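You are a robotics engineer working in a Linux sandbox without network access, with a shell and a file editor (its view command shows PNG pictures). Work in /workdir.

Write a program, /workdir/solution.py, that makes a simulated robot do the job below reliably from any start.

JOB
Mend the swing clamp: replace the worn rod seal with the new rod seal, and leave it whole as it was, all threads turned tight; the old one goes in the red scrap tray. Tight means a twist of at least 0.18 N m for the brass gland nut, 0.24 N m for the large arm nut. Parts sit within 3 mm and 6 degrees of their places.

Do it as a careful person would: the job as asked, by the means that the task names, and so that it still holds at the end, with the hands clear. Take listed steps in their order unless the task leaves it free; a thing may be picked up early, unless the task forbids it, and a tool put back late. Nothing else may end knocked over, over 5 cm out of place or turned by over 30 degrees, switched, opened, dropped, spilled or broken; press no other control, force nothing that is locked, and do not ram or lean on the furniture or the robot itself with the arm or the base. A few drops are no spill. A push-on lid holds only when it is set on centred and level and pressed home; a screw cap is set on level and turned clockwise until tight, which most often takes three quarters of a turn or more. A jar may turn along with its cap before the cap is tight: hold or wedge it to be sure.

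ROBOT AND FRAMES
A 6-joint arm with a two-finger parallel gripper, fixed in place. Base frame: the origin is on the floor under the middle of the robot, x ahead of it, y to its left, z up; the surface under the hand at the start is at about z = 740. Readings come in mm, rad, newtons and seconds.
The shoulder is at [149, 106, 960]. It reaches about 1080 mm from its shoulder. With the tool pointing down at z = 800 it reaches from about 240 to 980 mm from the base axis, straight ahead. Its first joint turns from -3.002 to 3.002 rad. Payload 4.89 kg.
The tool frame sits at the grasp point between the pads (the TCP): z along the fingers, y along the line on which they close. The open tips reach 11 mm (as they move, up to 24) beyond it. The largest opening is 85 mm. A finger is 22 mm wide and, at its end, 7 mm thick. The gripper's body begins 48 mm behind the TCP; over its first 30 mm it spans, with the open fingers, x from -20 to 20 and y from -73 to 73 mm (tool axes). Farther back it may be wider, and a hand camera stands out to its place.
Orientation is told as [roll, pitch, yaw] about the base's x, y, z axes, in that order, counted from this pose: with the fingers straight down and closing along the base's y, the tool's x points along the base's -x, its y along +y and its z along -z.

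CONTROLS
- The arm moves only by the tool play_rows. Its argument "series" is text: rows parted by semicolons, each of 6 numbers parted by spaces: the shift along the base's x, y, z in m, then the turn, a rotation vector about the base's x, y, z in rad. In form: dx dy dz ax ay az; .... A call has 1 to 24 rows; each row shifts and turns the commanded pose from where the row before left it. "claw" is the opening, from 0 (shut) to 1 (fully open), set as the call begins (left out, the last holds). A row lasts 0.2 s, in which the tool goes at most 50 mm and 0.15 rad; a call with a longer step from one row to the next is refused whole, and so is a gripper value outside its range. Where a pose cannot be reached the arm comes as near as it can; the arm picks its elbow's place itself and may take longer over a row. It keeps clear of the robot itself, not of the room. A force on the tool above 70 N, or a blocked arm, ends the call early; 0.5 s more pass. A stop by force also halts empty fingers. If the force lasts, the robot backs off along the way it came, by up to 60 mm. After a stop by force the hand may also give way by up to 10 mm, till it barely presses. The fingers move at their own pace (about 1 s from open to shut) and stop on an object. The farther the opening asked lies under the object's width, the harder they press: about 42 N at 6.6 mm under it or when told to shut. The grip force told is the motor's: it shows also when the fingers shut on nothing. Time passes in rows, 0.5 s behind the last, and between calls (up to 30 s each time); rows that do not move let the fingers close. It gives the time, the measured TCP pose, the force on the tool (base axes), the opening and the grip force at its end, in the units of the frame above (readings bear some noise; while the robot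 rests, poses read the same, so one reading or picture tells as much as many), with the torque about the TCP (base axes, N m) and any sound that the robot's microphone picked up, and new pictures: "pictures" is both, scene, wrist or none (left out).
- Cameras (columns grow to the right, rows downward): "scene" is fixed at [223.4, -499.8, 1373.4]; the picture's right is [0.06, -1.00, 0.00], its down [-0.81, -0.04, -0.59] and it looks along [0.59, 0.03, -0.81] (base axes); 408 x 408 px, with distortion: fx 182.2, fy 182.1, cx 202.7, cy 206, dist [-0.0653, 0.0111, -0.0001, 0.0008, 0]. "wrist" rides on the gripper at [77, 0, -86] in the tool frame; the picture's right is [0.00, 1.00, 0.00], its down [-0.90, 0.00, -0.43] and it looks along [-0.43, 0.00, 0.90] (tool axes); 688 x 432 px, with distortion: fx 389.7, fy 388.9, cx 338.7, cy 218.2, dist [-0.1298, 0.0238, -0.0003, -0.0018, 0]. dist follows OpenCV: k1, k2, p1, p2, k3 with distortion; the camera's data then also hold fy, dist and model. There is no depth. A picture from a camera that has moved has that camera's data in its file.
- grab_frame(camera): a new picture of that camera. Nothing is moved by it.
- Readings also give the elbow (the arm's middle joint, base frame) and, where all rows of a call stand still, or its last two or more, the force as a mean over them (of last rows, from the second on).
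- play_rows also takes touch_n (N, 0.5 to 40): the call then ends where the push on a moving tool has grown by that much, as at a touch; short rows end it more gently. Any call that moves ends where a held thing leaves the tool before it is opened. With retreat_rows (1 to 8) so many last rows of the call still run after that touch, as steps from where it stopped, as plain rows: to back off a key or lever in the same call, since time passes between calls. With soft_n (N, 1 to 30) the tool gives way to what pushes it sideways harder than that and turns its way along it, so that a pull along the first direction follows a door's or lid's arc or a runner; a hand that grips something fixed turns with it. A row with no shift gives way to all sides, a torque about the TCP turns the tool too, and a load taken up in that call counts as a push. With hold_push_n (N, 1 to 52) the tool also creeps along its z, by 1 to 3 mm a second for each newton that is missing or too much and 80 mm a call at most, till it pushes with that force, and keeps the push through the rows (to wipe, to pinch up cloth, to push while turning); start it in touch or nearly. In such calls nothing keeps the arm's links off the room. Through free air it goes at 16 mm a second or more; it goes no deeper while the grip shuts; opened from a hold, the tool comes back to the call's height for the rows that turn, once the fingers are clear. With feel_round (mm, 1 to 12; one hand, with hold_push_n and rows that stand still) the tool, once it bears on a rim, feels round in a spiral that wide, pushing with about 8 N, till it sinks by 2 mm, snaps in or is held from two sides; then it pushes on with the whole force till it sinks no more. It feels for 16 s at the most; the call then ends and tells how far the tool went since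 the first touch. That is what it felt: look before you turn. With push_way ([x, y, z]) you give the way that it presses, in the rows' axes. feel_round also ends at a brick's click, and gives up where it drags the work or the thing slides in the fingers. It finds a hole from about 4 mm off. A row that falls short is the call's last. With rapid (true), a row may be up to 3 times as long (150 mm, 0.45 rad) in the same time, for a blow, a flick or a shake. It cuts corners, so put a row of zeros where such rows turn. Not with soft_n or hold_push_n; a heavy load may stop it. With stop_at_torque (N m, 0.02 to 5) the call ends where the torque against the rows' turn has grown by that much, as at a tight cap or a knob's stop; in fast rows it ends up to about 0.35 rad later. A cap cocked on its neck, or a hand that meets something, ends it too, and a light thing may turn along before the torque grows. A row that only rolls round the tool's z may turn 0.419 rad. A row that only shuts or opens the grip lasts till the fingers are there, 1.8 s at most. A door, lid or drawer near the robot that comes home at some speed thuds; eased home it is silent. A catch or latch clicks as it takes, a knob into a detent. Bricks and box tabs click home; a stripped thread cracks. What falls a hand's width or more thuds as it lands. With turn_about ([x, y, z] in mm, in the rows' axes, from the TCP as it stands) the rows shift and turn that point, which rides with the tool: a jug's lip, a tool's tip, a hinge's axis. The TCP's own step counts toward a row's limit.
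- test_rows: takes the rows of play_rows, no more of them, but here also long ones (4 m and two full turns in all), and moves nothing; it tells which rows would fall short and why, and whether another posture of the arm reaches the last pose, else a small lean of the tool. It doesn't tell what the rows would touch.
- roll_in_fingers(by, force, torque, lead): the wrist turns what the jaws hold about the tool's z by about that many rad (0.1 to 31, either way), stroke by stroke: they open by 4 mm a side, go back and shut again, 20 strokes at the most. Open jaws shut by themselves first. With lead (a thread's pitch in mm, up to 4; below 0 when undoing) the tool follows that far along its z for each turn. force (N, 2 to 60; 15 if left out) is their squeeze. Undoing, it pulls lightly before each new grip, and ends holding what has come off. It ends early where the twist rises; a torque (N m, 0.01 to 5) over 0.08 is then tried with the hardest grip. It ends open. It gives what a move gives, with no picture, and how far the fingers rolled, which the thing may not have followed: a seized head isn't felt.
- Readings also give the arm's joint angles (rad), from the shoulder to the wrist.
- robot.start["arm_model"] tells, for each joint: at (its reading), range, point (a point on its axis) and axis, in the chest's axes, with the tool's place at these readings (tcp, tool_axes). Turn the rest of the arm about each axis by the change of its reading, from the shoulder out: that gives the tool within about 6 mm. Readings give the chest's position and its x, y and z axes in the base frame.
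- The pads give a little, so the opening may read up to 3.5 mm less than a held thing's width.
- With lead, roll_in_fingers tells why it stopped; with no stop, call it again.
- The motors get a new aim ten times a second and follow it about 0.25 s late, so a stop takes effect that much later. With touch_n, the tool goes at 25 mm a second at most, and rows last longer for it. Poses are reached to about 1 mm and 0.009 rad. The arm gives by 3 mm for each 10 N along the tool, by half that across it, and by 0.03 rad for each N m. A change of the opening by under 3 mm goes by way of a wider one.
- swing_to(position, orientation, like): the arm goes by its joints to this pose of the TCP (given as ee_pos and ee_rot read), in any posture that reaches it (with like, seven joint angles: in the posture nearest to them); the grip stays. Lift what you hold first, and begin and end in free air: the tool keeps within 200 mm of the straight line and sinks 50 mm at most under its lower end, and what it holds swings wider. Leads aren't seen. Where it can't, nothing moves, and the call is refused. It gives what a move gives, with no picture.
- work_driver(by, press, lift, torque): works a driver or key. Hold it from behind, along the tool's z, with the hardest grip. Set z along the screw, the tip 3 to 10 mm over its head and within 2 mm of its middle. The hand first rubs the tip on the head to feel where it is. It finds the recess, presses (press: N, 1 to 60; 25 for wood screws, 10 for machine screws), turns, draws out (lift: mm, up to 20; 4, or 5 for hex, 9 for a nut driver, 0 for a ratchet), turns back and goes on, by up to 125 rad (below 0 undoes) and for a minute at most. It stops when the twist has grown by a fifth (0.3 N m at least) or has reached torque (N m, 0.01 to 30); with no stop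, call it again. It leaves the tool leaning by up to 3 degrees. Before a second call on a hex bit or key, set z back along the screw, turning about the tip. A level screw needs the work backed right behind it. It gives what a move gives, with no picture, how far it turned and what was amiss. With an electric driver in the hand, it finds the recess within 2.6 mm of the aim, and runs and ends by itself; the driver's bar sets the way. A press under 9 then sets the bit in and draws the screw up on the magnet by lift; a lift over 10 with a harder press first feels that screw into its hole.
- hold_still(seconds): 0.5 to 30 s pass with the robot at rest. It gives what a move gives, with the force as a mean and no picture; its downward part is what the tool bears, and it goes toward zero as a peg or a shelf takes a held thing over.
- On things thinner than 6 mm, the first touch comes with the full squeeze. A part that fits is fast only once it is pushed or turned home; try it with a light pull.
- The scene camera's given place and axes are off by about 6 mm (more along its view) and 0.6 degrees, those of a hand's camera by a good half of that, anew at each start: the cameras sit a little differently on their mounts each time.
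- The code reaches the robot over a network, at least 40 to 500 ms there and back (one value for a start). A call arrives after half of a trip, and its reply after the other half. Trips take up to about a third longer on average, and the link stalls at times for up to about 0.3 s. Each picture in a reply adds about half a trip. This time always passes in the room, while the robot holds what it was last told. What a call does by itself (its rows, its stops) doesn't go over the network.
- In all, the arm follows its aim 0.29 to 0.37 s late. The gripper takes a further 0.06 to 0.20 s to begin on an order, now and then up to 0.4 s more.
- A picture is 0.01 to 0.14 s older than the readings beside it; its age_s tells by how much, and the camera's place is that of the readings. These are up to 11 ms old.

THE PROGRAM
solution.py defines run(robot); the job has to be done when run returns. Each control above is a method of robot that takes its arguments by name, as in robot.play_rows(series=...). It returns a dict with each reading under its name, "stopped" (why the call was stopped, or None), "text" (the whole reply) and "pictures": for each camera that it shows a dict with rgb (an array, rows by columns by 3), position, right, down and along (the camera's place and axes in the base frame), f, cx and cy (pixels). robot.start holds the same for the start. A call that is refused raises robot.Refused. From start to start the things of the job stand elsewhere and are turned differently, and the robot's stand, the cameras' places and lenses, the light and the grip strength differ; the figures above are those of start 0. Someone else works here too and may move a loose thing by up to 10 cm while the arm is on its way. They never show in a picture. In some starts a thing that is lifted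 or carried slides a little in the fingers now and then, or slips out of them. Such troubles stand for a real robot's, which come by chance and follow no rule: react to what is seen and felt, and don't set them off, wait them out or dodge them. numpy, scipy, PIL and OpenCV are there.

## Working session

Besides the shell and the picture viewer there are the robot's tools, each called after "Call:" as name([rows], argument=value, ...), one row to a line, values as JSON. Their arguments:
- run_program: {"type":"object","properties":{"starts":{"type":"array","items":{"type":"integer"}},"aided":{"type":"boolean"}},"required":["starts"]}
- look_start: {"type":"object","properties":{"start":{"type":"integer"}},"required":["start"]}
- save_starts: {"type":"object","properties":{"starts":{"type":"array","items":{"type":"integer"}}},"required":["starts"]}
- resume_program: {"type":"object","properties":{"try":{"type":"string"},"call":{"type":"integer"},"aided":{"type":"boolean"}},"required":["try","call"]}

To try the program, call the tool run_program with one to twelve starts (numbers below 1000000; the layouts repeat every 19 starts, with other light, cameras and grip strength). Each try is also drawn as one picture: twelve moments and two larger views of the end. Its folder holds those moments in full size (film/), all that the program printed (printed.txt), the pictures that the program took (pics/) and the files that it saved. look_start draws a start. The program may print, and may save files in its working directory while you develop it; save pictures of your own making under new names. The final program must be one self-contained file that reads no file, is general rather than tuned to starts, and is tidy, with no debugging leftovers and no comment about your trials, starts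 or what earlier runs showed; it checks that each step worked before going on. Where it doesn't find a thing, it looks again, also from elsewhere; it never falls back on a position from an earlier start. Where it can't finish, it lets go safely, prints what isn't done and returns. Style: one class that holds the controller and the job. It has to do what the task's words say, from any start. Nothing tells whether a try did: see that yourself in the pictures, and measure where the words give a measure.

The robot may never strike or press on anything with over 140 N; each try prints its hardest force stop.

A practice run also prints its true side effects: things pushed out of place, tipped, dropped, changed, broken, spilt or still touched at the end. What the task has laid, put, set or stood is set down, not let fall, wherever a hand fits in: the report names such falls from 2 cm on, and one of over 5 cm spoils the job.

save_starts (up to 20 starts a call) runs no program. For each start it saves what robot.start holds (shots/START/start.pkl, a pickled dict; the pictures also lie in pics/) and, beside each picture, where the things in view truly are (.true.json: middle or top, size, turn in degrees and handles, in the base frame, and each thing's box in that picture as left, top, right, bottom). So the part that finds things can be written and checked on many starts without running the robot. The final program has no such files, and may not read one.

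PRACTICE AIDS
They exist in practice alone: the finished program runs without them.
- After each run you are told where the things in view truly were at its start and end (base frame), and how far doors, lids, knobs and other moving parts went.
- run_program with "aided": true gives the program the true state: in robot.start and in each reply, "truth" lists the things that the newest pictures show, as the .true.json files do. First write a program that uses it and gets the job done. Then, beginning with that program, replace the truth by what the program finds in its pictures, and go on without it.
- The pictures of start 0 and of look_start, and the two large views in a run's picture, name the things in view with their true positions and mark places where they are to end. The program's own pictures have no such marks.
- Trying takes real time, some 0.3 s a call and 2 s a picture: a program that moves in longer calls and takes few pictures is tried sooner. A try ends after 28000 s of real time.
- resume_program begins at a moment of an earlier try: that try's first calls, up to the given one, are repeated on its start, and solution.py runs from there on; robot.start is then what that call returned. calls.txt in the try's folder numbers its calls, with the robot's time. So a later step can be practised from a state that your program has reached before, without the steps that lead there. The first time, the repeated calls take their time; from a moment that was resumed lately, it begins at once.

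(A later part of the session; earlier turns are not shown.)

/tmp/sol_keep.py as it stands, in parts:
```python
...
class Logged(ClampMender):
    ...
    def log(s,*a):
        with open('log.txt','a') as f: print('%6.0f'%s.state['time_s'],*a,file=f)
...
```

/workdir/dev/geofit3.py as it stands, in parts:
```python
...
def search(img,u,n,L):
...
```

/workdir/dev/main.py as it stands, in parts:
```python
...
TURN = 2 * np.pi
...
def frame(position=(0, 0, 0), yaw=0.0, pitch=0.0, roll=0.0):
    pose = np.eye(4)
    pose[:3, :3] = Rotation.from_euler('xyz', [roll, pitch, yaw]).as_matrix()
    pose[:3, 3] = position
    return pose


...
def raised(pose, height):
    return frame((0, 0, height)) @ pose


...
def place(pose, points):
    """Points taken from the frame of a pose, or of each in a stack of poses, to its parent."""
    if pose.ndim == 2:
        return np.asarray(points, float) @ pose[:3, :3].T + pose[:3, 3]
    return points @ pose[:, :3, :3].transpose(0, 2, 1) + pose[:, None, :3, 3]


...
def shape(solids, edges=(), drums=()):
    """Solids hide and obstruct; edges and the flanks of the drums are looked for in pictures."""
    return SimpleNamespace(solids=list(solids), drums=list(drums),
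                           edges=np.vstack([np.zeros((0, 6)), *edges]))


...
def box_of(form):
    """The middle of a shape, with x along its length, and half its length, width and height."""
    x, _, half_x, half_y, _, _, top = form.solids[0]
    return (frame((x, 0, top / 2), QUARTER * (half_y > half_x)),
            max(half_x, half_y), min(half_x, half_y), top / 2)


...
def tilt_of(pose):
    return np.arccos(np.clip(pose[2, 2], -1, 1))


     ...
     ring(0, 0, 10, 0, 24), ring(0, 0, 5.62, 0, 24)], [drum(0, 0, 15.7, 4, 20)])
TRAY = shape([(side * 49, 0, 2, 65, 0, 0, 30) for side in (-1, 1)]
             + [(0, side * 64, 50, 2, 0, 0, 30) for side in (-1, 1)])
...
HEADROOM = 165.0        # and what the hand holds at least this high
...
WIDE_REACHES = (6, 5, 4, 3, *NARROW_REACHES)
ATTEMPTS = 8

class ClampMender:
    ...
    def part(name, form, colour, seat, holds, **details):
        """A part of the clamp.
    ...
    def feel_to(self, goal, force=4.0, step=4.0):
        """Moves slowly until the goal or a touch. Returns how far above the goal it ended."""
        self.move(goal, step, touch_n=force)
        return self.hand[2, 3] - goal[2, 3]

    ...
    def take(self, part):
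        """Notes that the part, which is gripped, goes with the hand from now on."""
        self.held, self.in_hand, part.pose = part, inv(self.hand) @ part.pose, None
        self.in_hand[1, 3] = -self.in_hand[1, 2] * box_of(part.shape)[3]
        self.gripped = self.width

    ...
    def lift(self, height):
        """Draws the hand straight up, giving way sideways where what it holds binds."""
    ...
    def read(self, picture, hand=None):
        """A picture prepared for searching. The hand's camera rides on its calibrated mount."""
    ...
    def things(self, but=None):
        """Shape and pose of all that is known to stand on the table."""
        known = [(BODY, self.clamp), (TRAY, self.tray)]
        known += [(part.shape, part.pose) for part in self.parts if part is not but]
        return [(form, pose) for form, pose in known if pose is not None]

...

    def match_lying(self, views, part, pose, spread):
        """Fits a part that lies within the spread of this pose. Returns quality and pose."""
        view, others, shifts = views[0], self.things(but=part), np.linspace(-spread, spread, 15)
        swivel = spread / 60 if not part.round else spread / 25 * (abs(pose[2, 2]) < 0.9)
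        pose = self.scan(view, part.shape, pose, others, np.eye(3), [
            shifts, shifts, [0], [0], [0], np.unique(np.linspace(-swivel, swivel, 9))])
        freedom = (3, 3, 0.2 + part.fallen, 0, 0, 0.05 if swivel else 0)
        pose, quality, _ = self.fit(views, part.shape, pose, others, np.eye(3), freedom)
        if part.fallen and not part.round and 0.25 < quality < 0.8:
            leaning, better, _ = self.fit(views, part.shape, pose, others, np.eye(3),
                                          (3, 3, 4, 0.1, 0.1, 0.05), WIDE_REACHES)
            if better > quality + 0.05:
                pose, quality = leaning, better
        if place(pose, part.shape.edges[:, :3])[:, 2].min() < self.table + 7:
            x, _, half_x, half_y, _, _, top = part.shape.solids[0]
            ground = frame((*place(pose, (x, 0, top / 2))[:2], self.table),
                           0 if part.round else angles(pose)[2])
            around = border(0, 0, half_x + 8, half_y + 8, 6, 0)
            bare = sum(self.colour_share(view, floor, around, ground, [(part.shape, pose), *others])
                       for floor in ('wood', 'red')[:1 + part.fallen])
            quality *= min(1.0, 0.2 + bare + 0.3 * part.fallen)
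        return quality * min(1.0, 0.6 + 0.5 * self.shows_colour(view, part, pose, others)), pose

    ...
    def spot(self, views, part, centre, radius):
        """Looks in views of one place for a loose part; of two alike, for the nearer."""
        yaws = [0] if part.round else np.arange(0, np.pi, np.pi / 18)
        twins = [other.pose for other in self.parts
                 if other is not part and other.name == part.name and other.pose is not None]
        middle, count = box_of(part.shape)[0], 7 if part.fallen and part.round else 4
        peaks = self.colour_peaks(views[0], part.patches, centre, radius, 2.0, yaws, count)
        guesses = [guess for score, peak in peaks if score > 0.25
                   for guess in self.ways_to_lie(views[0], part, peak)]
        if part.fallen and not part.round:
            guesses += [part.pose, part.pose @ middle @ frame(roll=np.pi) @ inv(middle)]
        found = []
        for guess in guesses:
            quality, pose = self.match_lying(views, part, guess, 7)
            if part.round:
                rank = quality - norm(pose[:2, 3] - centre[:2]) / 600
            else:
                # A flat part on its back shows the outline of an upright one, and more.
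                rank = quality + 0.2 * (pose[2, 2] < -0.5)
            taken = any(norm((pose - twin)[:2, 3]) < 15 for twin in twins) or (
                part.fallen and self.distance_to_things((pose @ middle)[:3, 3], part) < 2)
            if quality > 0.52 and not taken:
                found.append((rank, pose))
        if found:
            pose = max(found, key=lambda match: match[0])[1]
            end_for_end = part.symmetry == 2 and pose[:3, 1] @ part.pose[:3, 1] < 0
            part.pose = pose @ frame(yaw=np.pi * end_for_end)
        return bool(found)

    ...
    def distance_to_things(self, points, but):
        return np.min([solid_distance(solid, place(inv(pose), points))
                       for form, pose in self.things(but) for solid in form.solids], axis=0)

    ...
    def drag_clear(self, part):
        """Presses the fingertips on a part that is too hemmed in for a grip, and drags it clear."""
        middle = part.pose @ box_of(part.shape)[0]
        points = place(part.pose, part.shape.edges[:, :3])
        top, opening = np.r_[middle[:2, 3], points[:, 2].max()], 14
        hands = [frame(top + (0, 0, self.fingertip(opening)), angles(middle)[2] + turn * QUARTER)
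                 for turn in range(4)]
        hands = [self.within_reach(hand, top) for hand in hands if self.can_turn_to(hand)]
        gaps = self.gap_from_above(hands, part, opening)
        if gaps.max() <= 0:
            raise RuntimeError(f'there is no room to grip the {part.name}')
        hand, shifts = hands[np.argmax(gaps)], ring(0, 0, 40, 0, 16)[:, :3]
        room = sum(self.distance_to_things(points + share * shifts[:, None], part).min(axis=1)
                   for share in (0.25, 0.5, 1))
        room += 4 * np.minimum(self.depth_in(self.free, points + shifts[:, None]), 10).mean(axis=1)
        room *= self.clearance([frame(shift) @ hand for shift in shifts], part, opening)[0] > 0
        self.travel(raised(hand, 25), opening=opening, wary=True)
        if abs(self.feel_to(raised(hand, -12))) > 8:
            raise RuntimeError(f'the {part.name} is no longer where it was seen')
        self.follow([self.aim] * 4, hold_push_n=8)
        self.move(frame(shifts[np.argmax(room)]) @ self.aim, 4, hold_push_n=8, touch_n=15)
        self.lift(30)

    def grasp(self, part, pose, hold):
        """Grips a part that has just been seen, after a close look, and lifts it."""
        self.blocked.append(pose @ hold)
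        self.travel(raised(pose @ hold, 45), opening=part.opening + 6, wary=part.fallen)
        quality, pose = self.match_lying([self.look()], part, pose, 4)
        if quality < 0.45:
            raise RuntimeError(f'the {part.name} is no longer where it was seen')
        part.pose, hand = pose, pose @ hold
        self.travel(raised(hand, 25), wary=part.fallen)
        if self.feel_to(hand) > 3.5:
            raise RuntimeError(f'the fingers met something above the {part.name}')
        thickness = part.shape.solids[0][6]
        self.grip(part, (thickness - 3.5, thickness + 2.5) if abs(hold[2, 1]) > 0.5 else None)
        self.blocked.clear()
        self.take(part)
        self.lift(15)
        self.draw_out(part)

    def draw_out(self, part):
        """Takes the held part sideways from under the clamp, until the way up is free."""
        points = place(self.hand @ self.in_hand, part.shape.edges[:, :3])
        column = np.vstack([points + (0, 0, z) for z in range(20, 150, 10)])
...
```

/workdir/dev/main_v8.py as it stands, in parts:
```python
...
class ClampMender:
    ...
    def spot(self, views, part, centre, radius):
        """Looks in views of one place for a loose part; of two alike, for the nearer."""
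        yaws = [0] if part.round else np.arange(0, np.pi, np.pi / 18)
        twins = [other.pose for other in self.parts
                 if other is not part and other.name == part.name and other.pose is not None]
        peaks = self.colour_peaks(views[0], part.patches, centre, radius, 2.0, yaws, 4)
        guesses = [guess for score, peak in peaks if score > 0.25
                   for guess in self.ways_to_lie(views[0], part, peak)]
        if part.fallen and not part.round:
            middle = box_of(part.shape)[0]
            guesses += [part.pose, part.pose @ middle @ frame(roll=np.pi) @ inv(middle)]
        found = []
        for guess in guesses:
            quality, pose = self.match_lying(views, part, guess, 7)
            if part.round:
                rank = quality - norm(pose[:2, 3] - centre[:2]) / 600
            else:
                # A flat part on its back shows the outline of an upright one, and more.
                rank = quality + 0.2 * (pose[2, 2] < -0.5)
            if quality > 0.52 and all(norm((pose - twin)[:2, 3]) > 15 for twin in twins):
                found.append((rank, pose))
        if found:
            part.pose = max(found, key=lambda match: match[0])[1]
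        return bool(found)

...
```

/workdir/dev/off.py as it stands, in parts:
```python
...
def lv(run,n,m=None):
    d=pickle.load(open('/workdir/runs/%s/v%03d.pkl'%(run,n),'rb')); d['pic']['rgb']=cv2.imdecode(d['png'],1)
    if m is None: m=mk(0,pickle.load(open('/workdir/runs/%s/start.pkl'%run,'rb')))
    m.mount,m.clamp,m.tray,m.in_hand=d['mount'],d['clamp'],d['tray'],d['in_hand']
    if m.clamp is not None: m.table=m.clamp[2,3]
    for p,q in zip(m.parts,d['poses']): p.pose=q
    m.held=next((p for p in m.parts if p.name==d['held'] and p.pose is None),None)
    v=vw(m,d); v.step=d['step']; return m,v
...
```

```bash
cd /workdir && cp dev/main.py dev/main_v11.py && python3 - <<'EOF'
p='dev/main.py'; s=open(p).read()
def rep(old,new):
    global s
    assert s.count(old)==1,(s.count(old),old); s=s.replace(old,new)
rep("if abs(self.feel_to(raised(hand, -12))) > 8:","if not 1 < self.feel_to(raised(hand, -12)) < 20:")
rep('''        if place(pose, part.shape.edges[:, :3])[:, 2].min() < self.table + 7:
''','''        if part.fallen and not self.can_rest(part, pose):
            return 0.0, pose
        if place(pose, part.shape.edges[:, :3])[:, 2].min() < self.table + 7:
''')
rep('''    def match_lying(self, views, part, pose, spread):
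''','''    def can_rest(self, part, pose):
        """Whether a part at this pose would neither float in the air nor stick in other things."""
        points = place(pose, part.shape.edges[:, :3])
        core = 0.8 * points + 0.2 * (pose @ box_of(part.shape)[0])[:3, 3]
        gap = min(points[:, 2].min() - self.table, self.distance_to_things(points, part).min())
        return gap < 7 and np.mean(self.distance_to_things(core, part) == 0) < 0.2

    def match_lying(self, views, part, pose, spread):
''')
rep('''            guesses += [part.pose, part.pose @ middle @ frame(roll=np.pi) @ inv(middle)]
''','''            guesses += [part.pose, part.pose @ middle @ frame(roll=np.pi) @ inv(middle)]
            if norm(self.clamp[:2, 3] - centre[:2]) < radius:
                guesses += [self.clamp @ frame((0, 0, height), yaw, -sag)
                            for height, sag in ON_THE_ROD for yaw in np.arange(24) * TURN / 24]
''')
rep('''            taken = any(norm((pose - twin)[:2, 3]) < 15 for twin in twins) or (
                part.fallen and self.distance_to_things((pose @ middle)[:3, 3], part) < 2)
            if quality > 0.52 and not taken:
''','''            if quality > 0.52 and all(norm((pose - twin)[:2, 3]) > 15 for twin in twins):
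''')
rep('''TRAY = shape([(side * 49''','''ON_THE_ROD = ((66, 0), (93, 0), (136, 0.25), (136, 1.05))   # how high and steep a part may hang
TRAY = shape([(side * 49''')
rep('''        self.take(part)
        self.lift(15)
        self.draw_out(part)
''','''        self.take(part)
        if norm((pose - self.clamp)[:2, 3]) < 20:
            self.lift(self.table + HEADROOM + 15 - pose[2, 3])
        else:
            self.lift(15)
            self.draw_out(part)
''')
rep("ATTEMPTS = 8","ATTEMPTS = 12")
open(p,'w').write(s)
EOF
cd dev && cat > t_hang.py <<'EOF'
from off import *
import warnings; warnings.filterwarnings('ignore')
run='046_start149'
for ns in ((20,),(21,),(25,),(36,),(40,),(44,),(30,),(22,23,24),(26,27,28),(31,32,33)):
    m,v=lv(run,ns[0]); vs=[v]+[lv(run,n,m)[1] for n in ns[1:]]; p=m.plate; p.fallen=True
    if ns==(20,): known=p.pose
    p.pose=known if len(ns)==1 else p.pose; t=time.time(); res=[]
    orig=m.match_lying
    def ml(*a): r=orig(*a); res.append(r); return r
    m.match_lying=ml
    ok=m.spot(vs,p,np.r_[known[:2,3],m.table] if len(ns)==1 else p.pose[:3,3],450 if len(ns)==1 else 150)
    res.sort(key=lambda r:-r[0])
    print(ns,ok,'%.1fs'%(time.time()-t),[( '%.2f'%q,(o@box_of(p.shape)[0])[:3,3].round().tolist(),int(np.degrees(tilt_of(o)))) for q,o in res[:4]])
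EOF
python3 t_hang.py
```

```text
(20,) True 13.2s [('0.68', [798.0, -178.0, 882.0], 56), ('0.67', [794.0, -176.0, 883.0], 61), ('0.51', [805.0, -172.0, 881.0], 53), ('0.45', [783.0, -123.0, 775.0], 89)]
(21,) True 15.3s [('0.91', [799.0, -175.0, 882.0], 56), ('0.70', [1039.0, -69.0, 765.0], 89), ('0.65', [1056.0, -66.0, 765.0], 89), ('0.63', [781.0, -124.0, 775.0], 89)]
(25,) True 15.7s [('0.66', [797.0, -172.0, 883.0], 62), ('0.64', [796.0, -176.0, 881.0], 60), ('0.61', [829.0, -269.0, 772.0], 77), ('0.58', [830.0, -278.0, 763.0], 78)]
(36,) True 14.8s [('0.86', [799.0, -175.0, 881.0], 60), ('0.59', [779.0, -121.0, 775.0], 89), ('0.58', [785.0, -120.0, 765.0], 89), ('0.58', [785.0, -120.0, 765.0], 89)]
(40,) True 15.2s [('0.66', [795.0, -177.0, 881.0], 60), ('0.59', [795.0, -175.0, 881.0], 60), ('0.58', [803.0, -306.0, 763.0], 81), ('0.56', [497.0, 0.0, 765.0], 88)]
(44,) True 12.6s [('0.86', [787.0, -157.0, 880.0], 67), ('0.58', [794.0, -178.0, 881.0], 60), ('0.57', [794.0, -178.0, 881.0], 60), ('0.55', [995.0, -453.0, 765.0], 86)]
(30,) False 7.1s [('0.36', [995.0, -457.0, 765.0], 89), ('0.35', [1018.0, -477.0, 754.0], 170), ('0.34', [1021.0, -478.0, 750.0], 171), ('0.33', [1007.0, -469.0, 765.0], 89)]
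(22, 23, 24) False 8.5s [('0.30', [988.0, -87.0, 765.0], 89), ('0.29', [989.0, -88.0, 766.0], 89), ('0.22', [983.0, -89.0, 766.0], 89), ('0.22', [988.0, -89.0, 765.0], 89)]
(26, 27, 28) True 15.1s [('0.59', [950.0, -379.0, 769.0], 115), ('0.52', [952.0, -379.0, 766.0], 64), ('0.48', [955.0, -404.0, 768.0], 108), ('0.43', [795.0, -178.0, 880.0], 60)]
(31, 32, 33) True 10.2s [('0.57', [955.0, -366.0, 771.0], 97), ('0.45', [951.0, -376.0, 764.0], 61), ('0.43', [1023.0, -484.0, 763.0], 86), ('0.43', [948.0, -372.0, 769.0], 118)]
```

```bash
cd /workdir/runs && python3 - <<'EOF'
import glob,re,numpy as np,collections
out=collections.defaultdict(list)
for f in sorted(glob.glob('0[34]*/log.txt')):
    rows=collections.defaultdict(list)
    for l in open(f):
        g=re.search(r'fit v(\d+) (\S+) (\S+) q(\S+) \[.*?\] \[(.*?)\] (.{1,9}) err \[(.*?)\] yaw (\S+) tilt (\d+)',l)
        if g: rows[int(g[1])].append((g[2],g[3],float(g[4]),np.linalg.norm(np.array(g[7].split(),float)),int(g[9])))
        else:
            g=re.search(r'fit v(\d+)',l)
            if g: rows[int(g[1])]
    for n,r in rows.items():
        if n>10 and n-1 not in rows and len(r)>8:
            name=r[-1][1]; good=[x for x in r if x[1]==name and x[3]<4]
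            if good: b=max(good,key=lambda x:x[2]); out[name].append((b[2],b[4],f[:12]))
for k,v in out.items(): print(k,len(v),' '.join('%.2f/%d'%x[:2] for x in sorted(v)[:30]))
EOF
```

```text
ARM 78 0.37/90 0.40/90 0.40/90 0.42/90 0.43/45 0.58/180 0.73/90 0.76/90 0.76/90 0.77/90 0.78/90 0.78/90 0.80/90 0.80/90 0.82/13 0.84/90 0.87/13 0.88/180 0.90/6 0.91/6 0.91/6 0.92/6 0.92/6 0.92/6 0.92/13 0.93/6 0.93/13 0.94/6 0.94/6 0.94/180
PLATE 43 0.61/90 0.64/90 0.64/90 0.66/0 0.67/0 0.68/0 0.69/0 0.70/0 0.71/180 0.72/0 0.74/0 0.74/0 0.75/0 0.75/180 0.76/0 0.76/90 0.76/180 0.77/0 0.77/0 0.79/90 0.79/90 0.80/90 0.80/90 0.81/0 0.81/0 0.81/0 0.81/0 0.81/90 0.81/90 0.82/90
GLAND_NUT 19 0.73/90 0.73/90 0.74/90 0.75/90 0.75/90 0.75/90 0.76/90 0.80/90 0.81/58 0.81/90 0.82/180 0.83/0 0.84/0 0.84/180 0.86/58 0.92/0 0.93/0 0.93/0 0.94/0
ARM_NUT 17 0.72/0 0.76/0 0.84/0 0.84/90 0.86/0 0.86/0 0.86/90 0.87/0 0.87/0 0.88/90 0.88/180 0.89/0 0.89/0 0.89/0 0.89/0 0.92/0 0.93/0
SEAL 4 0.58/180 0.61/0 0.63/180 0.70/0
```

```bash
cd /workdir; wc -l dev/main.py; sed -n 1,420p dev/main.py
```

```text
1420 dev/main.py
"""Mends the swing clamp: takes it apart, swaps the rod seal and builds it up again.

Lengths are in mm, angles in rad, and poses are 4 x 4 matrices. The hand frame sits at the
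grasp point, with z pointing away from the fingertips and the camera on its -x side. The
clamp frame sits on the table under the rod, with the clamp arm pointing along its -x.
"""
from itertools import chain, product
from types import SimpleNamespace

import cv2
import numpy as np
from numpy.linalg import inv, norm
from scipy.spatial.transform import Rotation

QUARTER = np.pi / 2
TURN = 2 * np.pi


# ---------------------------------------------------------------------------- geometry

def frame(position=(0, 0, 0), yaw=0.0, pitch=0.0, roll=0.0):
    pose = np.eye(4)
    pose[:3, :3] = Rotation.from_euler('xyz', [roll, pitch, yaw]).as_matrix()
    pose[:3, 3] = position
    return pose


def angles(pose):
    """Roll, pitch and yaw of a pose."""
    return np.arctan2([pose[2, 1], -pose[2, 0], pose[1, 0]],
                      [pose[2, 2], np.hypot(pose[0, 0], pose[1, 0]), pose[0, 0]])


def raised(pose, height):
    return frame((0, 0, height)) @ pose


def swung(pose, pivot, rotation):
    """The pose turned about a point by a rotation vector."""
    turn = np.eye(4)
    turn[:3, :3] = Rotation.from_rotvec(rotation).as_matrix()
    return frame(pivot) @ turn @ frame(-np.asarray(pivot)) @ pose


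def nudged(pose, axes, steps):
    """The pose moved by shifts and rotation vectors (..., 6) that are given in these axes."""
    steps = np.asarray(steps, float)
    turns = Rotation.from_rotvec(steps[..., 3:] @ axes.T).as_matrix()
    poses = np.broadcast_to(pose, steps.shape[:-1] + (4, 4)).copy()
    poses[..., :3, :3] = turns @ pose[:3, :3]
    poses[..., :3, 3] += steps[..., :3] @ axes.T
    return poses


def difference(goal, start):
    """Shift and rotation vector, in base axes, that lead from one pose to another."""
    turn = Rotation.from_matrix(goal[:3, :3] @ start[:3, :3].T).as_rotvec()
    return np.r_[goal[:3, 3] - start[:3, 3], turn]


def between(start, goal, step, turn):
    """Poses from start to goal; the yaw never wraps, so the wrist keeps within its range."""
    ends = [np.r_[pose[:3, 3], angles(pose)[::-1]] for pose in (start, goal)]
    span = ends[1] - ends[0]
    count = max(1, int(np.ceil(max(norm(span[:3]) / step, np.abs(span[3:]).sum() / turn))))
    return [frame(at[:3], *at[3:]) for at in np.linspace(*ends, count + 1)[1:]]


def place(pose, points):
    """Points taken from the frame of a pose, or of each in a stack of poses, to its parent."""
    if pose.ndim == 2:
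        return np.asarray(points, float) @ pose[:3, :3].T + pose[:3, 3]
    return points @ pose[:, :3, :3].transpose(0, 2, 1) + pose[:, None, :3, 3]


def plan_distance(solid, x, y):
    """Signed distance from the rounded rectangle that is the ground plan of a solid."""
    middle_x, middle_y, half_x, half_y, corner = solid[:5]
    out_x = np.abs(x - middle_x) - half_x + corner
    out_y = np.abs(y - middle_y) - half_y + corner
    outside = np.hypot(np.maximum(out_x, 0), np.maximum(out_y, 0))
    return outside + np.minimum(np.maximum(out_x, out_y), 0) - corner


def solid_distance(solid, points):
    height = np.maximum(points[..., 2] - solid[6], solid[5] - points[..., 2])
    sideways = plan_distance(solid, points[..., 0], points[..., 1])
    return np.hypot(np.maximum(sideways, 0), np.maximum(height, 0))


def is_hidden(points, eye, solids):
    """Which points lie behind one of the solids as seen from the eye."""
    hidden = np.zeros(len(points), bool)
    rays = eye - points
    for solid in solids:
        levels = (np.array([solid[5] + 0.3, solid[6] - 1.2]) - points[:, 2:]) / rays[:, 2:]
        enter, leave = np.maximum(levels.min(1), 0), np.minimum(levels.max(1), 1)
        along = np.linspace(enter, leave, 16)
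        depth = plan_distance(solid, points[:, 0] + along * rays[:, 0],
                              points[:, 1] + along * rays[:, 1])
        hidden |= (leave > enter) & (depth.min(0) < -0.6)
    return hidden


def drum(x, y, radius, bottom, top):
    """A round solid. A solid is (x, y, half x, half y, corner radius, bottom, top)."""
    return x, y, radius, radius, radius, bottom, top


def ring(x, y, radius, z, count=32):
    """A round edge: rows of a point and its tangent."""
    around = np.arange(count) * TURN / count
    cos, sin, ones = np.cos(around), np.sin(around), np.ones(count)
    return np.c_[x + radius * cos, y + radius * sin, z * ones, -sin, cos, 0 * ones]


def border(x, y, half_x, half_y, corner, z, step=4.0):
    """The straight edges of a rounded rectangle: rows of a point and its tangent."""
    def ticks(half):
        return np.linspace(-half, half, int(2 * half / step) + 2)
    rows = [(x + at, y + side * half_y, z, 1, 0, 0)
            for side in (-1, 1) for at in ticks(half_x - corner)]
    rows += [(x + side * half_x, y + at, z, 0, 1, 0)
             for side in (-1, 1) for at in ticks(half_y - corner)]
    return np.array(rows, float)


def flanks(solid, eye, count=6):
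    """The two upright outlines of a drum as seen from the eye."""
    x, y, radius, _, _, bottom, top = solid
    towards = np.arctan2(eye[1] - y, eye[0] - x)
    aside = np.arccos(min(1.0, radius / np.hypot(eye[0] - x, eye[1] - y)))
    return np.array([(x + radius * np.cos(angle), y + radius * np.sin(angle), z, 0, 0, 1)
                     for angle in (towards - aside, towards + aside)
                     for z in np.linspace(bottom + 2, top - 2, count)])


def shape(solids, edges=(), drums=()):
    """Solids hide and obstruct; edges and the flanks of the drums are looked for in pictures."""
    return SimpleNamespace(solids=list(solids), drums=list(drums),
                           edges=np.vstack([np.zeros((0, 6)), *edges]))


def stance(form, tilt):
    """How a round shape that is tipped by this angle touches the ground below its middle."""
    lowest = min(z * np.cos(tilt) - solid[2] * abs(np.sin(tilt))
                 for solid in form.solids for z in solid[5:])
    return frame((-form.solids[0][6] / 2 * np.sin(tilt), 0, -lowest), pitch=tilt)


def box_of(form):
    """The middle of a shape, with x along its length, and half its length, width and height."""
    x, _, half_x, half_y, _, _, top = form.solids[0]
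    return (frame((x, 0, top / 2), QUARTER * (half_y > half_x)),
            max(half_x, half_y), min(half_x, half_y), top / 2)


def faces_of(form):
    """How a flat shape touches the ground below its middle: on its ends, back and sides."""
    middle, long, wide, high = box_of(form)
    return [frame((0, 0, height), 0, pitch, roll) @ inv(middle) for height, pitch, roll in (
        (long, QUARTER, 0), (long, -QUARTER, 0), (high, 0, np.pi),
        (wide, 0, QUARTER), (wide, 0, -QUARTER))]


def tilt_of(pose):
    return np.arccos(np.clip(pose[2, 2], -1, 1))


def patches_of(colour, x, half_x, half_y, z):
    """Weighted colour patches that respond to a blot of this size with nothing like it around.

    A patch is (colour, weight, x, y, half x, half y, z).
    """
    near, far = (half_x + 6) * (half_y + 6), (half_x + 16) * (half_y + 16)
    return [(colour, 1.0, x, 0, 0.9 * half_x, 0.9 * half_y, z),
            (colour, near / (far - near), x, 0, half_x + 6, half_y + 6, z),
            (colour, -far / (far - near), x, 0, half_x + 16, half_y + 16, z)]


# ---------------------------------------------------------------------------- the things

STUD_Y = 46.0
POST = drum(-72, 0, 6, 14, 108)
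BODY = shape(
    [(-22.7, 0, 72, 74.5, 2, 0, 10), drum(0, 0, 30, 10, 54), (0, 0, 24.5, 59.5, 12, 54, 66),
     (40, 0, 14, 22, 0, 20, 36), POST, drum(-72, 0, 11, 108, 120), drum(0, 0, 10, 66, 127),
     (0, 0, 6, 6, 1, 127, 141), drum(0, 0, 5, 141, 154),
     drum(0, STUD_Y, 4, 66, 93.5), drum(0, -STUD_Y, 4, 66, 93.5)],
    [border(-22.7, 0, 71.9, 74.5, 5, 9.7), border(-43, 0, 6.1, 35.1, 2, 10)], [POST])
SEAL = shape(
    [drum(0, 0, 18, 0, 18)],
    [ring(0, 0, 18, z, 40) for z in (3.2, 5.1, 12.8, 14.7)]
    + [ring(0, 0, 17, 18, 48), ring(0, 0, 11.05, 18, 40)], [drum(0, 0, 18, 0, 18)])
PLATE = shape(
    [(0, 0, 25, 60, 12, 0, 18)],
    [border(0, 0, 24.7, 59.7, 15, 17.7), border(0, 0, 24.7, 59.7, 15, 0.5, 8),
     ring(0, 0, 11.1, 18), ring(0, 0, 18.6, 0, 96)]
    + [ring(0, y, radius, z, 20) for y in (STUD_Y, -STUD_Y) for radius, z in ((4.6, 0), (5, 18))])
ARM = shape(
    [(-35, 0, 50, 15, 8, 0, 16), drum(-72, 0, 7.6, -8, 0)],
    [border(-35, 0, 49.7, 14.7, 9, 15.6), border(-35, 0, 49.7, 14.7, 9, 0.5, 8),
     ring(-72, 0, 7.6, -8, 96)] + [border(0, 0, 6.8, 6.8, 1.5, z, 1.5) for z in (0, 16)])
GLAND_NUT = shape(
    [drum(0, 0, 11.8, 5, 18), drum(0, 0, 7, 0, 5)],
    [ring(0, 0, 10.8, 18), ring(0, 0, 11.5, 5.2), ring(0, 0, 4.7, 18, 24),
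     ring(0, 0, 7, 0, 24), ring(0, 0, 4.7, 0, 24)], [drum(0, 0, 11.65, 4, 18)])
ARM_NUT = shape(
    [drum(0, 0, 15.8, 5, 20), drum(0, 0, 10, 0, 5)],
    [ring(0, 0, 14.75, 20), ring(0, 0, 15.5, 5.2), ring(0, 0, 5.62, 20, 24),
     ring(0, 0, 10, 0, 24), ring(0, 0, 5.62, 0, 24)], [drum(0, 0, 15.7, 4, 20)])
ON_THE_ROD = ((66, 0), (93, 0), (136, 0.25), (136, 1.05))   # how high and steep a part may hang
TRAY = shape([(side * 49, 0, 2, 65, 0, 0, 30) for side in (-1, 1)]
             + [(0, side * 64, 50, 2, 0, 0, 30) for side in (-1, 1)])
TRAY_FLOOR = 4.0
TRAY_PATCHES = patches_of('red', 0, 50, 65, 20)
CLAMP_PATCHES = patches_of('yellow', -35, 50, 15, 140) + [
    ('dark', 0.3, 0, 0, 10, 10, 160), ('wood', 0.4, -125, 0, 15, 70, 0),
    ('grey', 0.3, -65, 50, 22, 18, 10), ('grey', 0.3, -65, -50, 22, 18, 10)]

TABLE_GUESS = 740.0     # the table's height until it has been measured
TRANSIT = 202.0         # the grasp point travels this high over the table, clear of the clamp
HEADROOM = 165.0        # and what the hand holds at least this high
YAW_RANGE = (-2.8, 2.1)
PITCH_RANGE = (-0.55, 0.8)
STEEPEST = 1.2          # how far the hand may lean on a part that stands on its end
TIPPED = 0.5            # a part that leans by more than this does not stand upright
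GIVE = 0.25             # mm that the hand and a held part yield to each newton from the side
THREAD_TURNS = 6.0
SNUG = 0.12             # the twist, in N m, at which a nut has met its seat
MAP_CELL, MAP_HALF = 4.0, 440.0
EDGE_CONTRAST = 0.015
NARROW_REACHES = (3, 2.5, 2, 2)     # how many pixels away edges are sought, round by round
WIDE_REACHES = (6, 5, 4, 3, *NARROW_REACHES)
ATTEMPTS = 12


class ClampMender:
    """The controller of arm, gripper and cameras, and the job that is done with them."""

    def __init__(self, robot):
        self.robot = robot
        self.state = robot.start
        self.aim = self.hand
        self.setbacks = (RuntimeError, robot.Refused)
        self.nominal_mount = inv(self.hand) @ self.given_camera(robot.start['pictures']['wrist'])
        self.mount = self.nominal_mount
        self.table = TABLE_GUESS
        self.clamp = self.tray = self.held = self.in_hand = None
        self.free = np.zeros((int(2 * MAP_HALF / MAP_CELL) + 1,) * 2, np.uint8)
        self.blocked, self.gripped = [], 0.0

        sideways = (-QUARTER, QUARTER)
        nut_holds = [frame((0, 0, 27), yaw) for yaw in sideways]
        seal_holds = [frame(yaw=yaw) @ frame((-7, 0, 33.6), pitch=-np.pi / 6) for yaw in sideways]
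        self.arm_nut = self.part(
            'large arm nut', ARM_NUT, 'dark', (0, 0, 143), [frame((0, 0, 27), -0.3)],
            width=(28, 33.5), opening=45, hover=30, tilts=(0.87, QUARTER, np.pi),
            lead=1.5, stroke=3 * QUARTER, twist=0.24)
        self.gland_nuts = [self.part(
            'brass gland nut', GLAND_NUT, 'brass', (0, side * STUD_Y, 84), nut_holds,
            width=(20.5, 25.5), opening=34, hover=23, tilts=(1.01, QUARTER, np.pi),
            lead=1.25, stroke=QUARTER, twist=0.18) for side in (1, -1)]
        self.arm = self.part(
            'clamp arm', ARM, 'yellow', (0, 0, 127),
            [frame((-35, 0, 25), yaw) for yaw in (0, np.pi)], width=(28, 32.5), opening=46,
            hover=48, symmetry=1, rest=frame((0, 0, 1.3), pitch=0.104))
        self.plate = self.part(
            'gland plate', PLATE, 'steel', (0, 0, 66),
            [frame(yaw=yaw) @ frame((-35, 0, 23.5)) for yaw in sideways],
            width=(47.5, 52.5), opening=62, hover=102, symmetry=2)
        self.worn_seal, self.new_seal = [self.part(
            name, SEAL, colour, (0, 0, 60), seal_holds,
            width=(32, 37), opening=46, hover=106, tilts=(QUARTER,))
            for name, colour in (('worn rod seal', 'brown'), ('new rod seal', 'green'))]
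        self.stack = [self.plate, *self.gland_nuts, self.arm, self.arm_nut]
        self.parts = [self.worn_seal, self.new_seal, *self.stack]

    @staticmethod
    def part(name, form, colour, seat, holds, **details):
        """A part of the clamp.

        seat: its place in the clamp frame; holds: hand poses, in its frame, that fit in there;
        width: what the grip may read on it; hover: how far above its seat it is free;
        rest: how it lies on the table; symmetry: in how many turns it counts as the same;
        tilts: at which a round part may lie after a fall; lead, stroke and twist: for nuts only.
        """
        x, _, half_x, half_y, _, _, top = form.solids[0]
        known = dict(name=name, shape=form, colour=colour, seat=frame(seat), holds=holds,
                     patches=patches_of(colour, x, half_x, half_y, top / 2),
                     round=half_x == half_y, symmetry=24, rest=frame(), lead=None,
                     pose=None, fallen=False)
        return SimpleNamespace(**{**known, **details})

    # ------------------------------------------------------------------------ moving

    @property
    def hand(self):
        return frame(self.state['ee_pos'], *self.state['ee_rot'][::-1])

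    @property
    def width(self):
        return self.state['grip_width']

    @property
    def pull(self):
        """The downward force on the tool."""
        return -self.state.get('mean force', self.state['wrist_force'])[2]

    def series(self, poses):
        rows = [difference(goal, start) for start, goal in zip([self.aim, *poses], poses)]
        return '; '.join(' '.join(f'{value:.7f}' for value in np.r_[row[:3] / 1000, row[3:]])
                         for row in rows)

    def follow(self, poses, opening=None, **options):
        """Plays one row for each pose. Tells whether the hand got to the last without a stop."""
        if opening is not None:
            options['claw'] = min(1.0, opening / 85)
        for first in range(0, len(poses), 24):
            start, some = self.aim, poses[first:first + 24]
            self.state = self.robot.play_rows(series=self.series(some), **options)
            self.aim = some[-1]
            stopped = self.state['stopped']
            if stopped and 'touch_n' in options:
                way = difference(self.aim, start)[:3]
                short = difference(self.hand, self.aim)[:3] @ way / max(way @ way, 1e-9)
                self.aim = frame(way * short) @ self.aim
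            elif stopped or 'hold_push_n' in options:
                self.aim = self.hand
            if self.held and self.width < self.gripped - 7:
                lost, self.held = self.held, None
                lost.pose, lost.fallen = self.hand @ self.in_hand, True
                raise RuntimeError(f'the {lost.name} slipped out of the fingers')
            if stopped:
                return False
        return True

    def move(self, goal, step=40.0, rest=0, **options):
        return self.follow(between(self.aim, goal, step, 0.14) + [goal] * rest, **options)

    def feel_to(self, goal, force=4.0, step=4.0):
        """Moves slowly until the goal or a touch. Returns how far above the goal it ended."""
        self.move(goal, step, touch_n=force)
        return self.hand[2, 3] - goal[2, 3]

    def settle(self):
        """Takes out what is left between the aim and the measured pose."""
        goal = self.aim
        for _ in range(2):
            error = difference(goal, self.hand)
            if norm(error[:3]) < 1.4 and norm(error[3:]) < 0.012:
                return
            self.aim = self.hand
            if not self.move(goal, rest=2):
                raise RuntimeError('the hand is blocked')

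    def from_shoulder(self, pose):
        """The level way from the robot's shoulder to a pose."""
        return (pose[..., :3, 3] - self.robot.start['arm_model']['point'][0]) * [1, 1, 0]

    def outward(self, pose):
        return self.from_shoulder(pose) / norm(self.from_shoulder(pose))

    @staticmethod
    def can_turn_to(pose, spare=0.0):
        return YAW_RANGE[0] + spare <= angles(pose)[2] <= YAW_RANGE[1] - spare

    def can_reach(self, pose):
        if not self.can_turn_to(pose):
            return False
        beyond = frame(3 * self.outward(pose)) @ pose
        reply = self.robot.test_rows(series=self.series(between(self.aim, beyond, 500, 1.0)))
        return 'would fall short' not in reply

    def within_reach(self, pose, pivot=None):
        """The pose, leaned towards the robot about the pivot as far as its reach asks for."""
        pivot = pose[:3, 3] if pivot is None else pivot
        for lean in (0.0, 0.12, 0.25, 0.4, 0.55):
            leaned = swung(pose, pivot, lean * np.cross(self.outward(pose), [0, 0, 1]))
            if self.can_reach(leaned):
                return leaned
        raise RuntimeError('a place is out of reach')

    def overhead(self, pose):
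        """The way point at travelling height over a pose; none if it is high enough itself."""
        missing = self.table + TRANSIT - pose[2, 3]
        if self.held:
            lowest = place(pose @ self.in_hand, self.held.shape.edges[:, :3])[:, 2].min()
            missing = max(missing, self.table + HEADROOM - lowest)
        return [self.within_reach(raised(pose, missing))] if missing > 12 else []

    def travel(self, goal, opening=None, wary=False):
        """Goes up, across and down to a goal in free air; if wary, it feels its way down."""
        way = []
        if norm(difference(goal, self.aim)[[0, 1, 3, 4, 5]] * [1, 1, 60, 60, 60]) > 12:
            way = self.overhead(self.aim) + self.overhead(goal)
        descent = dict(step=5, touch_n=8) if wary else dict(step=25)
        if not (all(self.move(point, opening=opening) for point in way)
                and self.move(goal, rest=2, opening=opening, **descent)):
            raise RuntimeError('the hand was stopped on its way')
        self.settle()

    def spin(self, axis, angle, lead=0.0, step=0.13):
        """Poses that screw the hand about the upright axis through a point."""
        turns = np.linspace(0, angle, int(np.ceil(abs(angle) / step)) + 1)[1:]
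        return [raised(swung(self.aim, axis, (0, 0, turn)), lead * turn / TURN) for turn in turns]

    def grip(self, part, width=None):
        least, most = width or part.width
        self.follow([self.aim], opening=0)
        if not least <= self.width <= most:
            self.follow([self.aim], opening=part.opening)
            raise RuntimeError(f'the fingers did not close on the {part.name}')

    def take(self, part):
        """Notes that the part, which is gripped, goes with the hand from now on."""
        self.held, self.in_hand, part.pose = part, inv(self.hand) @ part.pose, None
        self.in_hand[1, 3] = -self.in_hand[1, 2] * box_of(part.shape)[3]
        self.gripped = self.width
```

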